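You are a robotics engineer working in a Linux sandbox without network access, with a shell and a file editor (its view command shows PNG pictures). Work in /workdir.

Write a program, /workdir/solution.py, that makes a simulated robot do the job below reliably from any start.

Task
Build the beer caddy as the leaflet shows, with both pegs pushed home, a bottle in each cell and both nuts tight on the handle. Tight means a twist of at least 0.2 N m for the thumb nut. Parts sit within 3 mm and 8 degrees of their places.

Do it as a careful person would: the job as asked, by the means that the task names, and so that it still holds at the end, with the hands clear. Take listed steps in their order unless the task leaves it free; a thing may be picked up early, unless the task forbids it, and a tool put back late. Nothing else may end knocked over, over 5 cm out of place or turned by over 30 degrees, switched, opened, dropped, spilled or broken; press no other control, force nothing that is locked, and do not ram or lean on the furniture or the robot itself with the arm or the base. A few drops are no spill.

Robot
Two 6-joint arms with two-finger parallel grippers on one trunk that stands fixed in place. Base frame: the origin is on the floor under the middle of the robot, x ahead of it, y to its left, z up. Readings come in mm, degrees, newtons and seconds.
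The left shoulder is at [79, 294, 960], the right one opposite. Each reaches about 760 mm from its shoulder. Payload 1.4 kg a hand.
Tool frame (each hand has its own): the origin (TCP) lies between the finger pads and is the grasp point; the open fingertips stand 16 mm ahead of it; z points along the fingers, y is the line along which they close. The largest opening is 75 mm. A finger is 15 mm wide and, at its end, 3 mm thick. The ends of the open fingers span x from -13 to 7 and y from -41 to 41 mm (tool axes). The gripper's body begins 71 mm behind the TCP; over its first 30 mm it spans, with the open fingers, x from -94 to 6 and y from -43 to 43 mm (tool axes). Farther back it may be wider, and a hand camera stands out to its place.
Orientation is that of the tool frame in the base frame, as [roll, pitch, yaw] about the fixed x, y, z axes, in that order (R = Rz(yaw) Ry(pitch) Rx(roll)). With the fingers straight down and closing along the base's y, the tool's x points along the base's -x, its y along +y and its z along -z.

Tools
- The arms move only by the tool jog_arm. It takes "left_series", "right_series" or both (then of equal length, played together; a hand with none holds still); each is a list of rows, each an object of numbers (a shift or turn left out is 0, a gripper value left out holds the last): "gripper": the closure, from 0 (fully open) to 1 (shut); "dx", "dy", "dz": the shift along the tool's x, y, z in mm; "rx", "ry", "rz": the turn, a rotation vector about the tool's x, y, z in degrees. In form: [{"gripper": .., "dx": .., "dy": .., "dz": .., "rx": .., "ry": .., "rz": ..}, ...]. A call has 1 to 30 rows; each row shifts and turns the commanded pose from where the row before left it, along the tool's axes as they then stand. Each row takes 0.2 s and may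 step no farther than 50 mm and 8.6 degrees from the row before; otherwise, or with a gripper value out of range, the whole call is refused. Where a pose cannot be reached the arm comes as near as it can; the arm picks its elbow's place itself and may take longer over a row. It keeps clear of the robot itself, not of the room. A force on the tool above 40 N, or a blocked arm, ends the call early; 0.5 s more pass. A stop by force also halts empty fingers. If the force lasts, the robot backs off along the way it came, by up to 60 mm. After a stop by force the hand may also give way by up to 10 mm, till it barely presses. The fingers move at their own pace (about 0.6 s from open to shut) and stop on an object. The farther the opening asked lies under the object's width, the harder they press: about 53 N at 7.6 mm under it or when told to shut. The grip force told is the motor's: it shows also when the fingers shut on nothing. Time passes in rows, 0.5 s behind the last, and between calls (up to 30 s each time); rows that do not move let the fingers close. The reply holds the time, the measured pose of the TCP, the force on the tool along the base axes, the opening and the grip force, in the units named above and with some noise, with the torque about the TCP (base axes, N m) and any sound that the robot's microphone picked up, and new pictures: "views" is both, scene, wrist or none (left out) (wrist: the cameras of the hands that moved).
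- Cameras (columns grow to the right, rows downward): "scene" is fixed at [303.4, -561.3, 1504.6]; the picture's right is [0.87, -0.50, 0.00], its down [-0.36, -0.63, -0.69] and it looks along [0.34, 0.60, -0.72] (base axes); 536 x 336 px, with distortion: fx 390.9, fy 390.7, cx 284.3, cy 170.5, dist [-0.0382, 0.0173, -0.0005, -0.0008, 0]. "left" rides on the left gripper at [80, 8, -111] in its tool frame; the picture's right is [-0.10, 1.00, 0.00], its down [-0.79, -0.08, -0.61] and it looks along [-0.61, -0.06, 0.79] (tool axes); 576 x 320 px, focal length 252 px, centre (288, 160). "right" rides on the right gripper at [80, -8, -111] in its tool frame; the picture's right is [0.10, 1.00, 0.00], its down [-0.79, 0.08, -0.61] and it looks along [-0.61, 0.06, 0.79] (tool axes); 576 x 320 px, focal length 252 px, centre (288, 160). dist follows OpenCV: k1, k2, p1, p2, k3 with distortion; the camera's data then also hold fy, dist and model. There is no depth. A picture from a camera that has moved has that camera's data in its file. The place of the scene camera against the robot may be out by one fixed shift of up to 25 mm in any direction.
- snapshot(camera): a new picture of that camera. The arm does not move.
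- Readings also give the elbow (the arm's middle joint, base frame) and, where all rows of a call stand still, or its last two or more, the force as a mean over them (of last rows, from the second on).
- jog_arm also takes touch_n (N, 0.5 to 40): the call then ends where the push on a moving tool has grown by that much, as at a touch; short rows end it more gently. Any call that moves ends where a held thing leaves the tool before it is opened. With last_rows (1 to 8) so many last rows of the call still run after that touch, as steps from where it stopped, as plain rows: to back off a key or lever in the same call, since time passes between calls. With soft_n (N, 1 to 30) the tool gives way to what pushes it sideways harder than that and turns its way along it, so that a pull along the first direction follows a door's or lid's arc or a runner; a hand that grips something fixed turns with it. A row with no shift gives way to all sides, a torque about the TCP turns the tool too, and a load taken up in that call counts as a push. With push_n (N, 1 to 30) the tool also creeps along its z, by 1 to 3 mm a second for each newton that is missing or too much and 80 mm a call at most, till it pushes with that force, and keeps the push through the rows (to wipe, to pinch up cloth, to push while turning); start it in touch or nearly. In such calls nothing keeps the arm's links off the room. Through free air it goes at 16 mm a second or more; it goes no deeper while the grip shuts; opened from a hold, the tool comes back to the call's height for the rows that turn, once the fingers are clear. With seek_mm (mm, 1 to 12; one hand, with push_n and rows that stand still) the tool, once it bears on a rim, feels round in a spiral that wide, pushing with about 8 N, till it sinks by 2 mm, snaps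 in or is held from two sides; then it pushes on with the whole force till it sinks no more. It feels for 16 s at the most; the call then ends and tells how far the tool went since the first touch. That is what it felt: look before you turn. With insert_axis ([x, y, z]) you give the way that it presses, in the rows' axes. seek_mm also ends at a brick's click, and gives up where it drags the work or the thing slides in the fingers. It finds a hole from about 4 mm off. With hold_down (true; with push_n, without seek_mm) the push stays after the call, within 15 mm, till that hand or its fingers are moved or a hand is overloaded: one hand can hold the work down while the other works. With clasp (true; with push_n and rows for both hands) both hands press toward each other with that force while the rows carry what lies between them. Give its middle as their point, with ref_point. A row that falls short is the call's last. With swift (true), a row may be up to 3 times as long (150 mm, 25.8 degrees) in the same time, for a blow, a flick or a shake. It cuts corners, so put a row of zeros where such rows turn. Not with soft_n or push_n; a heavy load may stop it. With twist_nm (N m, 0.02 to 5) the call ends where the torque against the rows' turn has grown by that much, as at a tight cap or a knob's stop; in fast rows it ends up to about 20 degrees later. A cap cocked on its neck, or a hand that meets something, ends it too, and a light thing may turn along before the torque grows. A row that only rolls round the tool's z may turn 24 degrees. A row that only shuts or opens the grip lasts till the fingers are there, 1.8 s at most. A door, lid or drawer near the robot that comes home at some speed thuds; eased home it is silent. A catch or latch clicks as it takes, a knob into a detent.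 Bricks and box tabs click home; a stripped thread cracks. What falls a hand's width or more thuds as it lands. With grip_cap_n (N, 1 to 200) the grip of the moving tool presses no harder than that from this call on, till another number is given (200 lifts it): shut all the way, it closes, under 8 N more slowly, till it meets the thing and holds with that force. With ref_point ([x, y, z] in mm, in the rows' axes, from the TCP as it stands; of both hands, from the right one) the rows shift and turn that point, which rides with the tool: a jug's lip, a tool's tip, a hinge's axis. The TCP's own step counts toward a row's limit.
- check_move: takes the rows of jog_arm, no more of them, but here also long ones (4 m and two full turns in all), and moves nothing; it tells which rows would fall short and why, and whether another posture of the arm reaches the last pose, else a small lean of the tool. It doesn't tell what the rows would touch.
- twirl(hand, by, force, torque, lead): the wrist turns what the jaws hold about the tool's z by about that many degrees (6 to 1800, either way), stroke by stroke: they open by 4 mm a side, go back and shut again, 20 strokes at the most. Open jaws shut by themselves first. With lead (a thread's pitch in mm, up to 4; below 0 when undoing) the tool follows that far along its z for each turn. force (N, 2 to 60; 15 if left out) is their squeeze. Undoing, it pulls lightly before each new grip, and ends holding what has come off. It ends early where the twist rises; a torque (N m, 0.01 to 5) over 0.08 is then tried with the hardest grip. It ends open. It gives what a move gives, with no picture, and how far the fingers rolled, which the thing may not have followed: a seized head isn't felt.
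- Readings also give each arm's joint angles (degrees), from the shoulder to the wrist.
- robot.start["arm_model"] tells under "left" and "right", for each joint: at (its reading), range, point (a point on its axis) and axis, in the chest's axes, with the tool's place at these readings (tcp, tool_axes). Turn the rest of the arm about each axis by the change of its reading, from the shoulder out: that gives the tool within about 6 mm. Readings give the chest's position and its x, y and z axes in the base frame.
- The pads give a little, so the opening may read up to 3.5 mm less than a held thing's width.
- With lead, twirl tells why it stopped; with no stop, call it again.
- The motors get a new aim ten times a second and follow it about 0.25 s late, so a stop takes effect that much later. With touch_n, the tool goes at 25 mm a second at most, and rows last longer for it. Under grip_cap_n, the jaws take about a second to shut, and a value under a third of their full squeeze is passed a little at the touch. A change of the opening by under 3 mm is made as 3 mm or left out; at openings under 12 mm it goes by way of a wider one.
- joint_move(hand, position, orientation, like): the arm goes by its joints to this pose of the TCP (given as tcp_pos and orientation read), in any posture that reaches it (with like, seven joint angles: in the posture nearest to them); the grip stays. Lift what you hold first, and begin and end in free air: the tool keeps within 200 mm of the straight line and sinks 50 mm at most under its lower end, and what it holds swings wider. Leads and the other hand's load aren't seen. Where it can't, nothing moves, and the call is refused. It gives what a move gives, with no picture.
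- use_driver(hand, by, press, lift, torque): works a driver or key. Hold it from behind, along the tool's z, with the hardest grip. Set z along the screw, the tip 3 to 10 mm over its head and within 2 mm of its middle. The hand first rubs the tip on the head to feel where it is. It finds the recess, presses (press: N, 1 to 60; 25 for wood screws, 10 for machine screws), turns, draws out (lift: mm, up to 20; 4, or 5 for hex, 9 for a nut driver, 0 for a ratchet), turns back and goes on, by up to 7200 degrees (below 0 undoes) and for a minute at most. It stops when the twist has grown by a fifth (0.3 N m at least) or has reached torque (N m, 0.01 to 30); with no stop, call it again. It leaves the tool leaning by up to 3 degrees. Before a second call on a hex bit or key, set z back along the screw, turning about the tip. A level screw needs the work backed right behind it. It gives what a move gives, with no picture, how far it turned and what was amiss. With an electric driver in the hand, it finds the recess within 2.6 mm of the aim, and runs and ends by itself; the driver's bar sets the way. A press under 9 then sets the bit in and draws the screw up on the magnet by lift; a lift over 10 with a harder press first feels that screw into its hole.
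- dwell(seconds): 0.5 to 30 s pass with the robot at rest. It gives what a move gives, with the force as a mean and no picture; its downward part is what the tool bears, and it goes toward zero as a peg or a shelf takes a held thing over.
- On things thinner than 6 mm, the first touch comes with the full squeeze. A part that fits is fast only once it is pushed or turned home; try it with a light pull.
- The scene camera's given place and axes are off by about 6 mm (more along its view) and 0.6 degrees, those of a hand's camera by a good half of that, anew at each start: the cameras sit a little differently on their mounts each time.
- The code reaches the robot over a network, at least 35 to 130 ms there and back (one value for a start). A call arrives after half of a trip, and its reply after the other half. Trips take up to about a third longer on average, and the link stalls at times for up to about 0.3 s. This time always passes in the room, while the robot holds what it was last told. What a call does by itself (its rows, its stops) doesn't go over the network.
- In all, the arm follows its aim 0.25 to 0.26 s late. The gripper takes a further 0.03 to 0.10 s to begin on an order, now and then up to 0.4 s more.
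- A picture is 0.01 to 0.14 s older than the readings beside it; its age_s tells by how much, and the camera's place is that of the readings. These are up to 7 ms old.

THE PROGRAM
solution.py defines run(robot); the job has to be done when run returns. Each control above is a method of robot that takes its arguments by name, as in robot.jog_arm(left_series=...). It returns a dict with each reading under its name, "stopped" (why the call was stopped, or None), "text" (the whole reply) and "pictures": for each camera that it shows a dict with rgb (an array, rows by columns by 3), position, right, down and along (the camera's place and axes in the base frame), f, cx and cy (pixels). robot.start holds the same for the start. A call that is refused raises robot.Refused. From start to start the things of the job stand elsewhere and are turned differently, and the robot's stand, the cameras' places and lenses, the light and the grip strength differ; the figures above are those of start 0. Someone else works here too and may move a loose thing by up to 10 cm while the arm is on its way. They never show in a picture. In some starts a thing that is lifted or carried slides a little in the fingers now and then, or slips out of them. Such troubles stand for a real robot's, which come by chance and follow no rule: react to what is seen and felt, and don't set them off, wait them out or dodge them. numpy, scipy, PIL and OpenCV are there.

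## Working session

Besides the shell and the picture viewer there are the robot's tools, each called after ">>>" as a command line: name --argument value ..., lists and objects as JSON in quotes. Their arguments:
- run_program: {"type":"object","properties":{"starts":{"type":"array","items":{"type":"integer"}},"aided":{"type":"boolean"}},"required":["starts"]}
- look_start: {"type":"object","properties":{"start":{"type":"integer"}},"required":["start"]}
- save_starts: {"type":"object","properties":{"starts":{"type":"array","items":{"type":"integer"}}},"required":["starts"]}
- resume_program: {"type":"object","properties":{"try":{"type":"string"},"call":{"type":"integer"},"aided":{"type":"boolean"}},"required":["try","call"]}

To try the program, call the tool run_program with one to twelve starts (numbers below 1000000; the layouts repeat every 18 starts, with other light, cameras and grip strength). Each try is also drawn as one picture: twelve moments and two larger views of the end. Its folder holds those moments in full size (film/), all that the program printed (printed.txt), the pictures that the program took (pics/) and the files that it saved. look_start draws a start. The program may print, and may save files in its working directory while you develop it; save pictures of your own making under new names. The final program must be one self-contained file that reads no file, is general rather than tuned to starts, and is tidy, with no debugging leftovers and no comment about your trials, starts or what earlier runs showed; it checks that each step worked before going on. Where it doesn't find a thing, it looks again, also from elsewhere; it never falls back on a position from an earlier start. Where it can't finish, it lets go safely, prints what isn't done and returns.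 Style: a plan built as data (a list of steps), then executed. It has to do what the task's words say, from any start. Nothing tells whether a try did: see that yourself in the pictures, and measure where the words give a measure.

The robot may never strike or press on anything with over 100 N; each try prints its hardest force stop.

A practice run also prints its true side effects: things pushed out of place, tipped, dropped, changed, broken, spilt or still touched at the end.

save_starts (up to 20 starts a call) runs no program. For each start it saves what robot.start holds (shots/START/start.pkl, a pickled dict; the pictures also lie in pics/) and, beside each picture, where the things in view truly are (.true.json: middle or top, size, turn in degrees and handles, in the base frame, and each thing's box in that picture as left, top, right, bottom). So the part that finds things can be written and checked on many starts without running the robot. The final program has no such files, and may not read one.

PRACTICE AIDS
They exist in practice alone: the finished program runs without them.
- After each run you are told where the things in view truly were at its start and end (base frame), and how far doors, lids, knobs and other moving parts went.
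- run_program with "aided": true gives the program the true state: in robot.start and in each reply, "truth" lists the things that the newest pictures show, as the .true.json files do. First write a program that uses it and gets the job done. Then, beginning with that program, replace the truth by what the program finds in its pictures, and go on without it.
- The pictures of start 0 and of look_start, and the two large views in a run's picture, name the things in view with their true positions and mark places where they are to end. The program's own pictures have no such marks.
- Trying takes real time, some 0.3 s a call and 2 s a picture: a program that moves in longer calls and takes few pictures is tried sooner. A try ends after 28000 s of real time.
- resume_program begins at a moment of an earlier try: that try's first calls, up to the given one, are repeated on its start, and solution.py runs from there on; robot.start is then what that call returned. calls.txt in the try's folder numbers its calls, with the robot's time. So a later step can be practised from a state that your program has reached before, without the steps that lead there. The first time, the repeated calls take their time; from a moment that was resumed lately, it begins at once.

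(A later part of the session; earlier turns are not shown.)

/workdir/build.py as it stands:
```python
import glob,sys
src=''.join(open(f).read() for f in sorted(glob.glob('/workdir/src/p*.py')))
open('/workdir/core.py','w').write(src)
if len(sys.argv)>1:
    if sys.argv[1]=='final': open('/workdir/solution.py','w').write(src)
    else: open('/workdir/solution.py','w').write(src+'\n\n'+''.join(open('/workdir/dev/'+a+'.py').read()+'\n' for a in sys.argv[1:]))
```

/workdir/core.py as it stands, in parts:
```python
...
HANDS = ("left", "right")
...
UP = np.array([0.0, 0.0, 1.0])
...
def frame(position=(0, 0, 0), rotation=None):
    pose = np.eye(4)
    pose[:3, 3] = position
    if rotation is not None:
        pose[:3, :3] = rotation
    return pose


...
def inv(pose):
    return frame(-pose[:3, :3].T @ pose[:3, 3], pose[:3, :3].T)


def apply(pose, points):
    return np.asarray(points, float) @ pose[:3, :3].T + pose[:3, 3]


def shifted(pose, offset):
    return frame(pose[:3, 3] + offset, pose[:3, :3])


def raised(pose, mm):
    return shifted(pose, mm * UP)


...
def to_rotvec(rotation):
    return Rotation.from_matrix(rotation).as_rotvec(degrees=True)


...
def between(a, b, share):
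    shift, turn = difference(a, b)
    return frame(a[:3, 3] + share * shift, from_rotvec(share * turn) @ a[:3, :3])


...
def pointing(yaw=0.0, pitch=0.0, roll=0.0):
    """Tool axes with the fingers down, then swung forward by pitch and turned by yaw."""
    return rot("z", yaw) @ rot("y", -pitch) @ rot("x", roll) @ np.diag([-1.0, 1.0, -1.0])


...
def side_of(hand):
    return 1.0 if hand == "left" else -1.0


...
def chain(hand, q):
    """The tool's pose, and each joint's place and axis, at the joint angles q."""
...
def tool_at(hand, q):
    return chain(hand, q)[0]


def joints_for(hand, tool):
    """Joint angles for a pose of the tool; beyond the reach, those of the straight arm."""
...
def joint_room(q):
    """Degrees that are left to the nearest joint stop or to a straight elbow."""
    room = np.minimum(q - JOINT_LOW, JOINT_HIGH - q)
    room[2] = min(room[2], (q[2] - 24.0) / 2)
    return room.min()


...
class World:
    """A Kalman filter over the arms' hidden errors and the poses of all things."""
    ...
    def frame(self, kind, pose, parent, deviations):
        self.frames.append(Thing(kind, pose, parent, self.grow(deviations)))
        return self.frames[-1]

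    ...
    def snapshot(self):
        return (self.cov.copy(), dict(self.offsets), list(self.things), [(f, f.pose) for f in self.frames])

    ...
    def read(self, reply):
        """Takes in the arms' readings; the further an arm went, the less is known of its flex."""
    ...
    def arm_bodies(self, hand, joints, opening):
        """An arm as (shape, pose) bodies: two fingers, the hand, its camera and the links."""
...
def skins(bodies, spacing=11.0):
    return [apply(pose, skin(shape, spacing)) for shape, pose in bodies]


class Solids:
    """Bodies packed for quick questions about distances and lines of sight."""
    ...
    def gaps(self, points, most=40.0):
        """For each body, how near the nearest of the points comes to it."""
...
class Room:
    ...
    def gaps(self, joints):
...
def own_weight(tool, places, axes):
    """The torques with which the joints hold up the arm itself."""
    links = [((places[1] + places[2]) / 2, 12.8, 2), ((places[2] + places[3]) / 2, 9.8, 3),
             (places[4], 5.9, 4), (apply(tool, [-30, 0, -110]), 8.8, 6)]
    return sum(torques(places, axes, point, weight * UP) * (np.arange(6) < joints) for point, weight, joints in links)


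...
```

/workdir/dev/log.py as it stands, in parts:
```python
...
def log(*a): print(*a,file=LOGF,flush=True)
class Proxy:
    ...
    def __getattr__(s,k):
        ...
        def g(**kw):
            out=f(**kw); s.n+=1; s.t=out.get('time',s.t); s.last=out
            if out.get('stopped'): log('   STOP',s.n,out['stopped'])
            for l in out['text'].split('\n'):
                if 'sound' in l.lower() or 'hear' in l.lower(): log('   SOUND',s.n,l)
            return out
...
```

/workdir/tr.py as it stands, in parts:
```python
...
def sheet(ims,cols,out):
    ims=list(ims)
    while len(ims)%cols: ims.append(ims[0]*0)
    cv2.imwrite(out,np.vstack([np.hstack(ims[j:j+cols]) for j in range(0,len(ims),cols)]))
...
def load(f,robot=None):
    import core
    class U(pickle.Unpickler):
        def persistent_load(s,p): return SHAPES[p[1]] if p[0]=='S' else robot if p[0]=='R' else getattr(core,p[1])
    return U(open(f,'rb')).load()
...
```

```bash
cd /workdir && cat > sh.py <<'E'
from tr import *
import sys
d=sys.argv[1]; ns=eval(sys.argv[2]); cols=int(sys.argv[3]) if len(sys.argv)>3 else 3
size={1:(864,480),2:(864,480),3:(576,320),4:(432,240)}[cols]
ims=[]
for n in ns:
    im=cv2.resize(cv2.imread(f'runs/{d}/o{n:04d}.jpg'),size,interpolation=cv2.INTER_AREA); cv2.putText(im,str(n),(4,18),0,0.6,(0,255,255),2); ims.append(im)
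sheet(ims,cols,'v/a.png')
E
python sh.py 012_start0 "[113,118,124,134]" 2; tail -22 runs/012_start0/calls.txt | head -12; ls runs/012_start0 | grep -v -E "^[ow][0-9]"
```

```text
125 248.5 s jog_arm
126 249.7 s jog_arm
127 250.8 s jog_arm
128 252.2 s jog_arm
129 253.8 s jog_arm
130 258.9 s jog_arm
131 260.1 s jog_arm
132 261.3 s jog_arm
133 262.6 s jog_arm
134 262.7 s snapshot
135 269.6 s jog_arm
136 269.7 s snapshot
calls.pkl
calls.txt
film
film.png
log.txt
pics
printed.txt
s0134.pkl
s0146.pkl
solution.py
```

View /workdir/v/a.png

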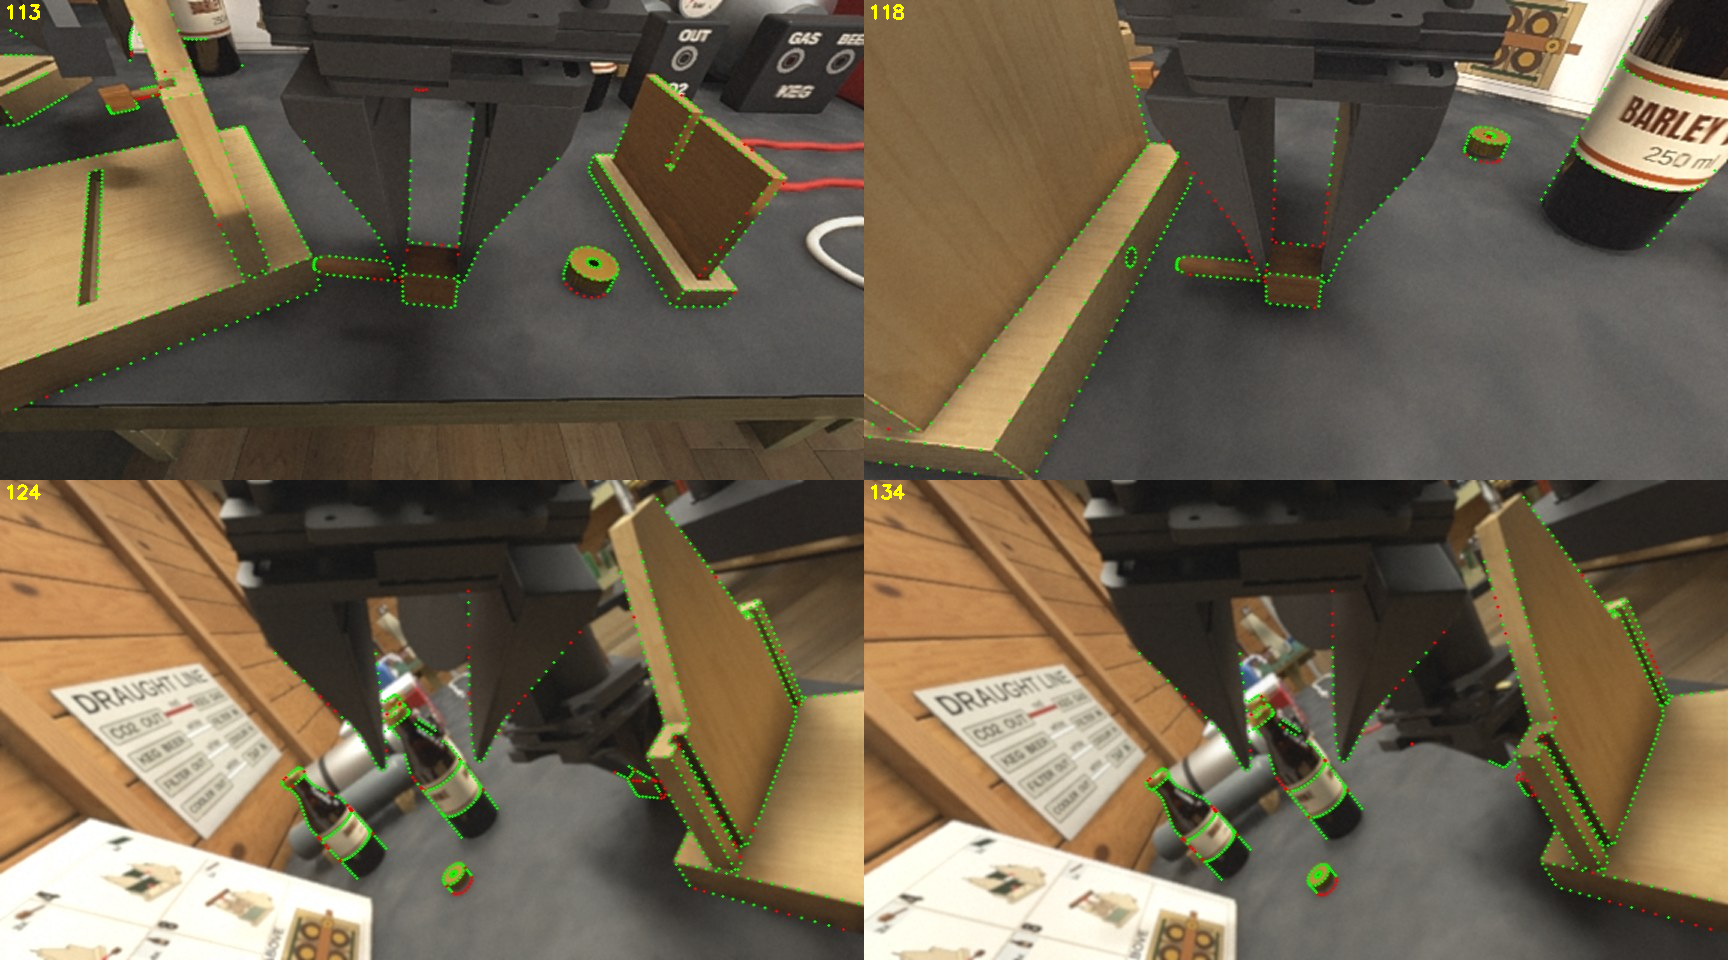

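```bash
cd /workdir && python - <<'E'
from tr import *
C=pickle.load(open('runs/012_start0/calls.pkl','rb'))
for c in C:
    if 130<=c['n']<=135 and 'right' in c['aims']:
        a=c['aims']['right']; print(c['n'],'aim0',tool_at('right',a[0])[:3,3],'aim',tool_at('right',a[-1])[:3,3],a[-1],'\n    got',tool_at('right',c['after']['right'])[:3,3],c['after']['right'],c['reply']['stopped'],c['reply']['right_joint angles'] if 'right_joint angles' in c['reply'] else '', tool_at('left',c['after']['left'])[:3,3])
print(C[-1]['reply'].keys())
E
python - <<'E'
p='/workdir/dev/log.py'; s=open(p).read()
s=s.replace("""                if 'sound' in l.lower() or 'hear' in l.lower(): log('   SOUND',s.n,l)""","""                if l.strip() and l.split(':')[0] not in out and k!='snapshot': log('   TEXT',s.n,l[:300])
            for key in out:
                if 'sound' in key or 'hear' in key: log('   SOUND',s.n,out[key])""")
open(p,'w').write(s)
E
```

```text
130 aim0 [447.59   5.93 782.19] aim [448.95   6.65 781.52] [37.43 60.26 58.51 50.34 88.98  5.43] 
    got [446.5   0.9 772.9] [37.25 61.76 57.61 51.65 89.6   5.69] None [37.3, 61.8, 0.0, 57.6, 51.7, 89.6, 5.7] [575.7 124.5 927.7]
131 aim0 [444.99   6.39 773.94] aim [446.16   8.59 775.6 ] [38.31 61.75 56.95 51.46 90.94  7.19] 
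    got [445.1   2.2 773.5] [37.84 61.76 57.45 51.94 90.94  6.66] None [37.9, 61.8, 0.0, 57.5, 51.9, 91.0, 6.7] [575.8 124.4 927.8]
132 aim0 [446.16   8.59 775.6 ] aim [446.16   8.59 775.6 ] [38.31 61.75 56.95 51.46 90.94  7.19] 
    got [445.1   2.4 773.5] [37.86 61.8  57.37 51.98 90.94  6.68] None [37.9, 61.8, 0.0, 57.4, 51.9, 91.0, 6.7] [575.7 124.2 928. ]
133 aim0 [448.92   4.65 792.41] aim [448.03   3.96 829.94] [37.77 57.68 52.2  60.05 90.88  6.74] 
    got [445.4   1.1 784.6] [37.75 60.89 56.55 53.83 91.03  6.67] None [37.8, 60.9, 0.0, 56.6, 53.8, 91.0, 6.6] [575.7 124.2 928. ]
135 aim0 [448.29  -2.82 795.05] aim [ 257.22 -311.94 1047.75] [ -4.98 -18.53 103.55  80.75  80.64 -30.19] 
    got [ 258.  -310.6 1018.1] [ -4.88 -19.74 111.29  74.61  80.29 -30.09] None [-4.9, -19.8, 0.0, 111.4, 74.6, 80.3, -30.1] [575.9 123.8 928. ]
dict_keys(['stopped', 'time', 'left_tcp_pos', 'left_orientation', 'left_ft_force', 'left_ft_torque', 'left_gripper_width', 'left_finger_force', 'left_joint angles', 'left_elbow', 'right_tcp_pos', 'right_orientation', 'right_ft_force', 'right_ft_torque', 'right_gripper_width', 'right_finger_force', 'right_joint angles', 'right_elbow', "right joints allow a turn about the tool's z of", 'chest position', 'chest axes'])
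```

```bash
cd /workdir && cat > dev/e4.py <<'E'
def run(robot):
    def show(r,n):
        print(n,r['time'],r['stopped'],[l[:400] for l in r['text'].split('\n') if l.split(':')[0] not in r], r['right_tcp_pos'])
        cv2.imwrite(f'p{n}.png',np.asarray(robot.snapshot(camera='right')['pictures']['right']['rgb'])[::-1,::-1,::-1])
    show(robot.start,0)
    show(robot.jog_arm(right_series=[{'gripper':1-35.5/75},{'dx':0}]),1)
    R=Rotation.from_euler('xyz',robot.start['right_orientation'],degrees=True).as_matrix()
    st=lambda mm:dict(zip(('dx','dy','dz'),map(float,R.T@UP*mm)))
    show(robot.jog_arm(right_series=[st(17)]+[st(7.5)]*5+[st(0)]),2)
E
python build.py e4
```

```text
(no output)
```

>>> resume_program --try "012_start0" --call 131

```text
start 0: the program ran to its end; ended at 263 s after 5 calls; force stops 0; side effects: none; picture: runs/013_start0/film.png
truly, at the start (base frame, mm): caddy floor middle [545.0, 105.0, 752.0], turned -95.0 degrees; end board middle [595.0, 372.0, 862.0], turned -90.0 degrees; locking peg middle [488.0, -77.0, 749.0], turned -64.0 degrees; side slat middle [360.0, 320.0, 780.0], turned -90.0 degrees; end board middle [595.0, 308.0, 862.0], turned 90.0 degrees; locking peg middle [337.0, -39.0, 749.0], turned -96.0 degrees; side slat middle [412.0, 320.0, 780.0], turned -90.0 degrees; notched divider middle [415.0, -205.0, 780.0], turned 0.0 degrees; forked divider middle [464.0, 320.0, 776.0], turned -90.0 degrees; handle bar middle [408.0, 45.0, 748.0], turned -93.0 degrees; stubby bottle middle [608.0, -130.0, 824.0], turned -159.0 degrees; stubby bottle middle [684.0, 173.0, 824.0], turned 79.0 degrees; stubby bottle middle [772.0, -205.0, 824.0], turned -4.0 degrees; stubby bottle middle [610.0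, -219.0, 824.0], turned -113.0 degrees; thumb nut middle [649.0, -59.0, 747.0], turned 141.0 degrees; thumb nut middle [367.0, -151.0, 747.0], turned -162.0 degrees
truly, at the end (base frame, mm): caddy floor middle [385.0, 115.0, 752.0], turned -60.0 degrees; end board middle [352.0, 172.0, 863.0], turned -60.0 degrees; locking peg middle [593.0, 206.0, 749.0], turned -50.0 degrees; side slat middle [360.0, 320.0, 780.0], turned -90.0 degrees; end board middle [417.0, 57.0, 862.0], turned 120.0 degrees; locking peg middle [438.0, 22.0, 753.0], turned 98.0 degrees; side slat middle [412.0, 320.0, 780.0], turned -90.0 degrees; notched divider middle [415.0, -205.0, 780.0], turned 0.0 degrees; forked divider middle [464.0, 320.0, 776.0], turned -90.0 degrees; handle bar middle [470.0, 464.0, 748.0], turned 13.0 degrees; stubby bottle middle [608.0, -130.0, 824.0], turned -159.0 degrees; stubby bottle middle [684.0, 173.0, 824.0], turned 79.0 degrees; stubby bottle middle [772.0, -205.0, 824.0], turned -4.0 degrees; stubby bottle middle [610.0, -219.0, 824.0], turned -113.0 degrees; thumb nut middle [649.0, -59.0, 747.0], turned 141.0 degrees; thumb nut middle [367.0, -151.0, 747.0], turned -162.0 degrees
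0 260.1 None [] [445.1, 2.3, 773.6]
1 261.5 None [] [445.1, 2.5, 773.6]
2 262.4 None [] [445.1, 2.6, 773.6]
```

```bash
cd /workdir && python - <<'E'
from tr import *
sheet([cv2.resize(cv2.imread(f'runs/013_start0/p{n}.png')[80:260,140:440],None,fx=2,fy=2,interpolation=cv2.INTER_CUBIC) for n in range(3)],3,'v/a.png')
E
tail -8 runs/013_start0/calls.txt
```

```text
129 253.8 s jog_arm
130 258.9 s jog_arm
131 260.1 s jog_arm
132 260.2 s snapshot
133 261.5 s jog_arm
134 261.6 s snapshot
135 262.4 s jog_arm
136 262.5 s snapshot
```

View /workdir/v/a.png

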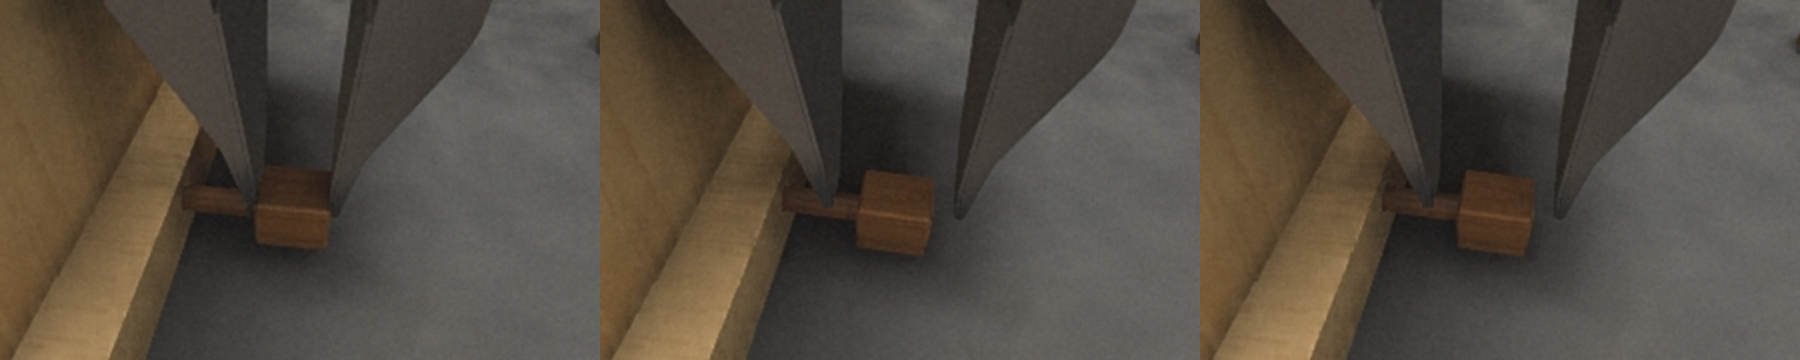

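```bash
cd /workdir && cat > dev/e4.py <<'E'
def run(robot):
    robot.jog_arm(right_series=[{'gripper':1-35.5/75},{'dx':0}])
    R=Rotation.from_euler('xyz',robot.start['right_orientation'],degrees=True).as_matrix()
    st=lambda mm:dict(zip(('dx','dy','dz'),map(float,R.T@UP*mm)))
    rows=[st(17)]+[st(7.5)]*5+[st(0)]
    print(robot.check_move(right_series=rows)['text'])
    r=robot.jog_arm(right_series=rows); print(r['text'], r.keys())
E
python build.py e4
```

```text
(no output)
```

>>> resume_program --try "012_start0" --call 131

```text
start 0: the program ran to its end; ended at 262 s after 3 calls; force stops 0; side effects: none; picture: runs/014_start0/film.png
truly, at the start (base frame, mm): caddy floor middle [545.0, 105.0, 752.0], turned -95.0 degrees; end board middle [595.0, 372.0, 862.0], turned -90.0 degrees; locking peg middle [488.0, -77.0, 749.0], turned -64.0 degrees; side slat middle [360.0, 320.0, 780.0], turned -90.0 degrees; end board middle [595.0, 308.0, 862.0], turned 90.0 degrees; locking peg middle [337.0, -39.0, 749.0], turned -96.0 degrees; side slat middle [412.0, 320.0, 780.0], turned -90.0 degrees; notched divider middle [415.0, -205.0, 780.0], turned 0.0 degrees; forked divider middle [464.0, 320.0, 776.0], turned -90.0 degrees; handle bar middle [408.0, 45.0, 748.0], turned -93.0 degrees; stubby bottle middle [608.0, -130.0, 824.0], turned -159.0 degrees; stubby bottle middle [684.0, 173.0, 824.0], turned 79.0 degrees; stubby bottle middle [772.0, -205.0, 824.0], turned -4.0 degrees; stubby bottle middle [610.0, -219.0, 824.0], turned -113.0 degrees; thumb nut middle [649.0, -59.0, 747.0], turned 141.0 degrees; thumb nut middle [367.0, -151.0, 747.0], turned -162.0 degrees
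truly, at the end (base frame, mm): caddy floor middle [385.0, 115.0, 752.0], turned -60.0 degrees; end board middle [352.0, 172.0, 863.0], turned -60.0 degrees; locking peg middle [593.0, 206.0, 749.0], turned -50.0 degrees; end board middle [417.0, 57.0, 862.0], turned 120.0 degrees; locking peg middle [438.0, 22.0, 753.0], turned 96.0 degrees; side slat middle [412.0, 320.0, 780.0], turned -90.0 degrees; notched divider middle [415.0, -205.0, 780.0], turned 0.0 degrees; handle bar middle [470.0, 464.0, 748.0], turned 13.0 degrees; stubby bottle middle [608.0, -130.0, 824.0], turned -159.0 degrees; stubby bottle middle [684.0, 173.0, 824.0], turned 79.0 degrees; stubby bottle middle [772.0, -205.0, 824.0], turned -4.0 degrees; stubby bottle middle [610.0, -219.0, 824.0], turned -113.0 degrees; thumb nut middle [649.0, -59.0, 747.0], turned 141.0 degrees; thumb nut middle [367.0, -151.0, 747.0], turned -162.0 degrees; leaflet middle [848.0, 93.0, 873.0], turned -86.0 degrees; red hose middle [490.0, -396.0, 744.0]
right hand would fall short: row 1, 2, 3, 4, 5, 6 (row 1: the arm would meet the other arm; short by 17.0 mm and 0.0 degrees; no clear posture reaches the last pose from here; it does with the tool turned by [13.0, 8.0, 3.0] degrees about the base axes)
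time: 262.3
left_tcp_pos: [575.7, 124.2, 927.8]
left_orientation: [143.4, 29.1, 63.9]
left_ft_force: [-1.4, 0.4, 0.5]
left_ft_torque: [0.03, 0.03, 0.03]
left_gripper_width: 35.8
left_finger_force: 0.1
left_joint angles: [13.9, 32.7, 0.0, 83.8, 27.9, 59.4, -82.4]
left_elbow: [217.9, 261.1, 1182.1]
right_tcp_pos: [445.1, 2.6, 773.6]
right_orientation: [179.9, 8.9, -148.9]
right_ft_force: [0.4, -0.8, -0.6]
right_ft_torque: [-0.02, -0.03, 0.01]
right_gripper_width: 35.8
right_finger_force: 0.0
right_joint angles: [37.9, 61.8, 0.0, 57.4, 51.9, 91.0, 6.7]
right_elbow: [259.0, -145.1, 1085.1]
right hand out of reach, approached as far as the arm can: row 1 (row 1: the arm would meet the other arm; short by 17.0 mm and 0.0 degrees)
right joints allow a turn about the tool's z of: [110.0, 0.0]
chest position: [0.0, 0.1, 960.0]
chest axes: [[1.0, 0.0, 0.0], [0.0, 1.0, 0.0], [0.0, 0.0, 1.0]] dict_keys(['stopped', 'text', 'time', 'left_tcp_pos', 'left_orientation', 'left_ft_force', 'left_ft_torque', 'left_gripper_width', 'left_finger_force', 'left_joint angles', 'left_elbow', 'right_tcp_pos', 'right_orientation', 'right_ft_force', 'right_ft_torque', 'right_gripper_width', 'right_finger_force', 'right_joint angles', 'right_elbow', 'right hand out of reach, approached as far as the arm can', "right joints allow a turn about the tool's z of", 'chest position', 'chest axes', 'pictures'])
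```

```bash
cd /workdir && cat > dev/e5.py <<'E'
import re,pickle
def run(robot):
    w=World(); w.read(robot.start); rnd=np.random.default_rng(0); out=[]
    def rows(h,poses):
        p=tool_at(h,w.joints[h]); r=[]
        for a in poses:
            s=inv(p)@a; p=a; r.append(dict(zip(("dx","dy","dz","rx","ry","rz"),map(float,(*s[:3,3],*to_rotvec(s[:3,:3]))))))
        return r
    def pose(h,c):
        while 1:
            P=frame(c+rnd.normal(size=3)*[60,40,70],pointing(rnd.uniform(-80,80),rnd.uniform(0,80),rnd.uniform(-40,40)))
            if joint_room(joints_for(h,P))>8: return P
    while len(out)<420:
        c=np.array([rnd.uniform(330,560),rnd.uniform(-100,100),rnd.uniform(830,1000)])
        P={h:pose(h,c) for h in HANDS}; S={}
        for h in HANDS:
            far=shifted(P[h],np.array([0,200*side_of(h),0])); S[h]=[far]+[between(far,P[h],t) for t in np.linspace(0.15,1.15,29)]
        if min(joint_room(joints_for(h,p)) for h in HANDS for p in S[h])<4: continue
        try: t=robot.check_move(left_series=rows('left',S['left']),right_series=rows('right',S['right']))['text']
        except robot.Refused as e: t='REFUSED '+str(e)
        out.append((S,t))
    pickle.dump(out,open('guard.pkl','wb'))
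    for S,t in out[:4]: print(t[:330])
E
python build.py e5
```

```text
(no output)
```

>>> run_program --starts '[0]'

```text
start 0: the program ran to its end; ended at 54 s after 420 calls; force stops 0; side effects: none; picture: runs/015_start0/film.png
truly, at the start (base frame, mm): caddy floor middle [545.0, 105.0, 752.0], turned -95.0 degrees; end board middle [595.0, 372.0, 862.0], turned -90.0 degrees; locking peg middle [488.0, -77.0, 749.0], turned -64.0 degrees; side slat middle [360.0, 320.0, 780.0], turned -90.0 degrees; end board middle [595.0, 308.0, 862.0], turned 90.0 degrees; locking peg middle [337.0, -39.0, 749.0], turned -96.0 degrees; side slat middle [412.0, 320.0, 780.0], turned -90.0 degrees; notched divider middle [415.0, -205.0, 780.0], turned 0.0 degrees; forked divider middle [464.0, 320.0, 776.0], turned -90.0 degrees; handle bar middle [408.0, 45.0, 748.0], turned -93.0 degrees; stubby bottle middle [608.0, -130.0, 824.0], turned -159.0 degrees; stubby bottle middle [684.0, 173.0, 824.0], turned 79.0 degrees; stubby bottle middle [772.0, -205.0, 824.0], turned -4.0 degrees; stubby bottle middle [610.0, -219.0, 824.0], turned -113.0 degrees; thumb nut middle [649.0, -59.0, 747.0], turned 141.0 degrees; thumb nut middle [367.0, -151.0, 747.0], turned -162.0 degrees
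truly, at the end (base frame, mm): caddy floor middle [545.0, 105.0, 752.0], turned -95.0 degrees; end board middle [595.0, 372.0, 862.0], turned -90.0 degrees; locking peg middle [488.0, -77.0, 749.0], turned -64.0 degrees; side slat middle [360.0, 320.0, 780.0], turned -90.0 degrees; end board middle [595.0, 308.0, 862.0], turned 90.0 degrees; locking peg middle [337.0, -39.0, 749.0], turned -96.0 degrees; side slat middle [412.0, 320.0, 780.0], turned -90.0 degrees; notched divider middle [415.0, -205.0, 780.0], turned 0.0 degrees; forked divider middle [464.0, 320.0, 776.0], turned -90.0 degrees; handle bar middle [408.0, 45.0, 748.0], turned -93.0 degrees; stubby bottle middle [608.0, -130.0, 824.0], turned -159.0 degrees; stubby bottle middle [684.0, 173.0, 824.0], turned 79.0 degrees; stubby bottle middle [772.0, -205.0, 824.0], turned -4.0 degrees; stubby bottle middle [610.0, -219.0, 824.0], turned -113.0 degrees; thumb nut middle [649.0, -59.0, 747.0], turned 141.0 degrees; thumb nut middle [367.0, -151.0, 747.0], turned -162.0 degrees
every row is in reach
every row is in reach
every row is in reach
every row is in reach
```

```bash
cd /workdir && cat > g1.py <<'E'
from tr import *
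import re,collections
D=pickle.load(open('runs/015_start0/guard.pkl','rb'))
print(collections.Counter(re.sub(r'[-\d.]+(, )?','',t)[:110] for S,t in D).most_common(8))
print([t[:400] for S,t in D if 'other arm' in t][:3])
E
python g1.py
```

```text
[('every row is in reach', 297), ('left hand would fall short: row  (row : the arm would meet the other arm; short by  mm and  degrees; no clear ', 80), ('left hand would fall short: row  (row : the arm would meet the other arm; short by  mm and  degrees; another p', 31), ("left hand would fall short: row  (row : the arm would meet the robot's body; short by  mm and  degrees; no cle", 5), ('right hand would fall short: row  (row : the arm would meet the other arm; short by  mm and  degrees; another ', 3), ("right hand would fall short: row  (row : the arm would meet the robot's body; short by  mm and  degrees; no cl", 3), ("left hand would fall short: row  (row : the arm would meet the robot's body; short by  mm and  degrees; anothe", 1)]
['left hand would fall short: row 18, 19, 20 (row 18: the arm would meet the other arm; short by 7.0 mm and 0.0 degrees; no clear posture reaches the last pose from here; it does with the tool turned by [-13.0, -7.0, -4.0] degrees about the base axes)\nright hand would fall short: row 19, 20 (row 19: the arm would meet the other arm; short by 8.0 mm and 0.0 degrees; another posture of the arm reaches', 'right hand would fall short: row 29 (row 29: the arm would meet the other arm; short by 5.0 mm and 0.0 degrees; another posture of the arm reaches the last pose)', 'left hand would fall short: row 21, 22 (row 21: the arm would meet the other arm; short by 8.0 mm and 0.0 degrees; no clear posture reaches the last pose from here; it does with the tool turned by [-13.0, 16.0, -22.0] degrees about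 the base axes)\nright hand would fall short: row 20, 21 (row 20: the arm would meet the other arm; short by 8.0 mm and 0.0 degrees; no clear posture reaches the last pos']
```

```bash
cd /workdir && cat > g1.py <<'E'
from tr import *
import re
D=pickle.load(open('runs/015_start0/guard.pkl','rb'))
w=World()
pos=[];neg=[]
for S,t in D:
    m=[(int(a),b) for a,b in re.findall(r'\(row (\d+): ([^;]*);',t)]
    k=min(m)[0]-1 if m else 30
    if m and 'other arm' not in min(m)[1]: continue
    if k<2: continue
    if m: pos.append((S['left'][k],S['right'][k]))
    for j in ([k-1] if m else [29,24,18]): neg.append((S['left'][j],S['right'][j]))
def gap(L,R):
    ql,qr=joints_for('left',L),joints_for('right',R); w.joints={'left':ql,'right':qr}; w.opening={'left':75,'right':75}
    A=w.arm_bodies('left',ql,75);B=w.arm_bodies('right',qr,75); SB=Solids(B)
    G=np.array([SB.gaps(p,150.) for p in skins(A)]); i,j=np.unravel_index(G.argmin(),G.shape); return G.min(),i,j
if __name__=='__main__':
    names=['f+','f-','hand','cam','upper','fore','wrist']
    P=[gap(*p) for p in pos]; N=[gap(*p) for p in neg]
    import collections
    by=collections.defaultdict(list)
    for g,i,j in P: by[tuple(sorted((names[i][:1+(i>1)*4],names[j][:1+(j>1)*4])))].append(round(g))
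    for k,v in by.items(): print(k,sorted(v))
    print(np.percentile([g for g,_,_ in N],[0,5,10,25,50]))
E
python g1.py
```

```text
('f', 'wrist') [-15, -15, -11, -8, -8, -7, -7, -4, -4, -1, 0, 0, 1, 1, 3, 6, 7, 16, 17, 24, 33, 37]
('cam', 'fore') [34, 35]
('hand', 'wrist') [-18, 23]
('f', 'hand') [-18, -15, -15, -15, -15, -15, -15, -15, -15, -14, -14, -11, -10, -8, -8, -7, -7, -6, -5, -4, -4, -4, -3, -2, -2, -1, 0, 1, 1, 8, 10, 13, 17, 40, 41]
('f', 'fore') [-2, 3, 7, 7, 10, 12, 16]
('cam', 'wrist') [-18, -17, -17, -11, -9, -7, -5, -3, -2, 1, 2, 3]
('f', 'f') [-8, -8, -7, -7, -5, -5, -4, -3, -3, 1, 4, 6, 10, 19, 28]
('hand', 'hand') [-20, -15, -15, -9, -8]
('fore', 'wrist') [10]
('wrist', 'wrist') [10, 26]
('cam', 'hand') [-27, -7, -1, 19, 31]
('cam', 'cam') [-6, 5]
('upper', 'wrist') [24]
('cam', 'f') [-5, -1, 19]
[-34.99 -34.02 -31.74 -15.19  -2.59]
```

```bash
cd /workdir && cat > g2.py <<'E'
from g1 import *
E=lambda p,o:frame(p,Rotation.from_euler('xyz',o,degrees=True).as_matrix())
L=E([575.7,124.2,927.8],[143.4,29.1,63.9]); R=E([445.1,2.6,773.6],[179.9,8.9,-148.9])
for dz in(0,17,40): print(gap(L,raised(R,dz)))
print(gap(L,R), L[:3,:3], R[:3,:3])
for p in pos:
    g,i,j=gap(*p)
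    if g>22: print(round(g),i,j,apply(inv(p[0]),p[1][:3,3]).round(),apply(inv(p[1]),p[0][:3,3]).round())
print(apply(inv(L),R[:3,3]),apply(inv(R),L[:3,3]))
E
python g2.py
```

```text
(np.float64(21.220367431640625), np.int64(1), np.int64(6))
(np.float64(21.220367431640625), np.int64(1), np.int64(6))
(np.float64(21.220367431640625), np.int64(1), np.int64(6))
(np.float64(21.220367431640625), np.int64(1), np.int64(6)) [[ 0.38  0.85  0.36]
 [ 0.78 -0.09 -0.61]
 [-0.49  0.52 -0.7 ]] [[-0.85 -0.52  0.13]
 [-0.51  0.86  0.08]
 [-0.15  0.   -0.99]]
35 5 3 [-214.  -16. -214.] [   3. -127.  276.]
28 1 0 [ -47. -185.  -22.] [ 64. 173. -54.]
26 6 6 [ -16. -164.  -71.] [ 69. 165.   8.]
37 6 0 [-156.  -66. -141.] [155. -35. 152.]
24 6 4 [  7.  35. 184.] [ 104.   89. -128.]
34 3 5 [207. -30.  40.] [-53. 202. -45.]
40 1 2 [ 20. -17. 210.] [-135.   84. -139.]
41 1 2 [144. -12. 203.] [-142.   93. -182.]
33 1 6 [ 136. -110.  132.] [-168.   36. -137.]
24 6 0 [  56. -136. -101.] [ 54. 168.  28.]
31 3 2 [239. -63.   9.] [ -74.  210. -108.]
23 6 2 [ 123. -132.  -42.] [  2. 173. -65.]
[ -70.63 -179.87  135.21] [-196.39   36.88 -125.26]
```

```bash
cd /workdir && cat > g3.py <<'E'
from tr import *
import sys
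C=pickle.load(open(sys.argv[1],'rb'))
for c in C:
    if 'way' in c and c['n'] in eval(sys.argv[2]):
        h=c['hand']; a=c['aims'][h]; tool,pl,ax=chain(h,c['way'][-1])
        print(c['n'],h[0],'q',c['way'][-1].round(),'d',(c['way'][-1]-c['before'][h]).round(1),'\n     aim-q',(a[-1]-c['after'][h]).round(2),'want',(a[-1]-c['way'][-1]).round(2),'W',own_weight(tool,pl,ax).round(1)[1:4])
E
python g3.py runs/012_start0/calls.pkl "[92,94,96,99,101,102,104,121,123,125,126,127]"
```

```text
92 l q [ 50.  73.  36.  62. 129.  67.] d [-1.8  4.5 -5.3 -0.9 -0.2 -2. ] 
     aim-q [-0.25 -0.21  2.15 -1.91 -0.34 -0.59] want [-0.27  1.01 -0.77 -0.4  -0.35 -0.26] W [-12.9  -5.1  -0.2]
94 l q [ 48.  77.  32.  62. 128.  66.] d [-1.6  2.7 -1.4 -1.8 -0.3 -1.5] 
     aim-q [-0.41  1.41 -0.86  0.2  -0.57 -0.3 ] want [-0.27  0.72 -0.47 -0.7  -0.35 -0.36] W [-13.1  -5.1  -0.2]
96 l q [ 48.  77.  25.  69. 129.  66.] d [-0.  -0.6 -6.8  7.4 -0.  -0. ] 
     aim-q [-0.09 -0.79  0.43  0.22  0.1   0.17] want [ 0.    0.71 -0.49  0.4   0.13  0.06] W [-13.1  -5.2  -0.2]
99 l q [ 16.  53.  71.  34. 121.  44.] d [-32.3 -25.1  47.7 -35.3  -7.4 -21.2] 
     aim-q [ 0.18  0.67 -1.27 -0.7   0.45  0.37] want [ 0.27 -1.5   0.33 -0.79  0.57  0.47] W [-11.6  -5.1  -0.5]
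101 l q [ 17.  54.  79.  25. 124.  45.] d [ 0.7  3.   5.8 -8.9  2.3  0.1] 
     aim-q [ 0.16  0.6   1.11 -1.55  0.93  0.18] want [ 0.24  0.88  0.02 -0.77  0.54  0.44] W [-11.4  -4.8  -0.5]
102 l q [ 17.  55.  79.  24. 124.  44.] d [-0.1  0.8  1.4 -2.2  0.4 -0.3] 
     aim-q [-0.15  0.82  0.76 -1.    0.98 -0.47] want [-0.32  0.8   0.31 -1.    0.66 -0.46] W [-11.4  -4.8  -0.5]
104 l q [ 19.  48.  84.  27. 125.  48.] d [ 3.  -6.9  4.4  4.3  1.3  3.2] 
     aim-q [ 0.26 -1.17  0.31  0.96  0.91  0.44] want [ 0.22 -1.21  0.33  0.26  0.64  0.36] W [-10.9  -4.9  -0.5]
121 r q [35. 61. 59. 51. 91.  4.] d [ 1.3 -0.2  0.5 -1.3 -0.1  0.8] 
     aim-q [ 0.21 -1.06  0.2  -0.66 -0.38  0.42] want [ 0.2  -1.16  0.18 -0.42 -0.57  0.29] W [-12.   -4.9  -0.1]
123 r q [36. 61. 59. 51. 91.  4.] d [ 0.5  0.3 -0.3 -0.1  0.3  0.7] 
     aim-q [ 0.1   0.78  0.14 -0.33  0.26  0.15] want [ 0.21  1.02 -0.6  -0.49  0.37  0.33] W [-12.   -4.9  -0.1]
125 r q [36. 61. 59. 51. 91.  5.] d [-0.  -0.1  0.4  0.4 -0.1 -0.1] 
     aim-q [-0.12 -1.1   0.51 -0.02 -0.4  -0.27] want [-0.09 -1.2   0.41  0.65 -0.55 -0.54] W [-12.   -4.9  -0.1]
126 r q [36. 61. 59. 51. 91.  5.] d [-0.   0.1  0.1 -0.7  0.2  0.3] 
     aim-q [-0.08  0.9   0.12 -0.45  0.04  0.19] want [-0.09  0.98  0.44 -0.64  0.38  0.36] W [-12.   -4.9  -0.1]
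127 r q [36. 61. 59. 51. 91.  5.] d [ 0.  -0.1 -0.3  0.2 -0.3 -0.2] 
     aim-q [ 0.15 -0.88 -0.9   0.3  -0.32  0.04] want [-0.09 -1.2  -0.44  0.51 -0.6  -0.51] W [-12.   -4.9  -0.1]
```

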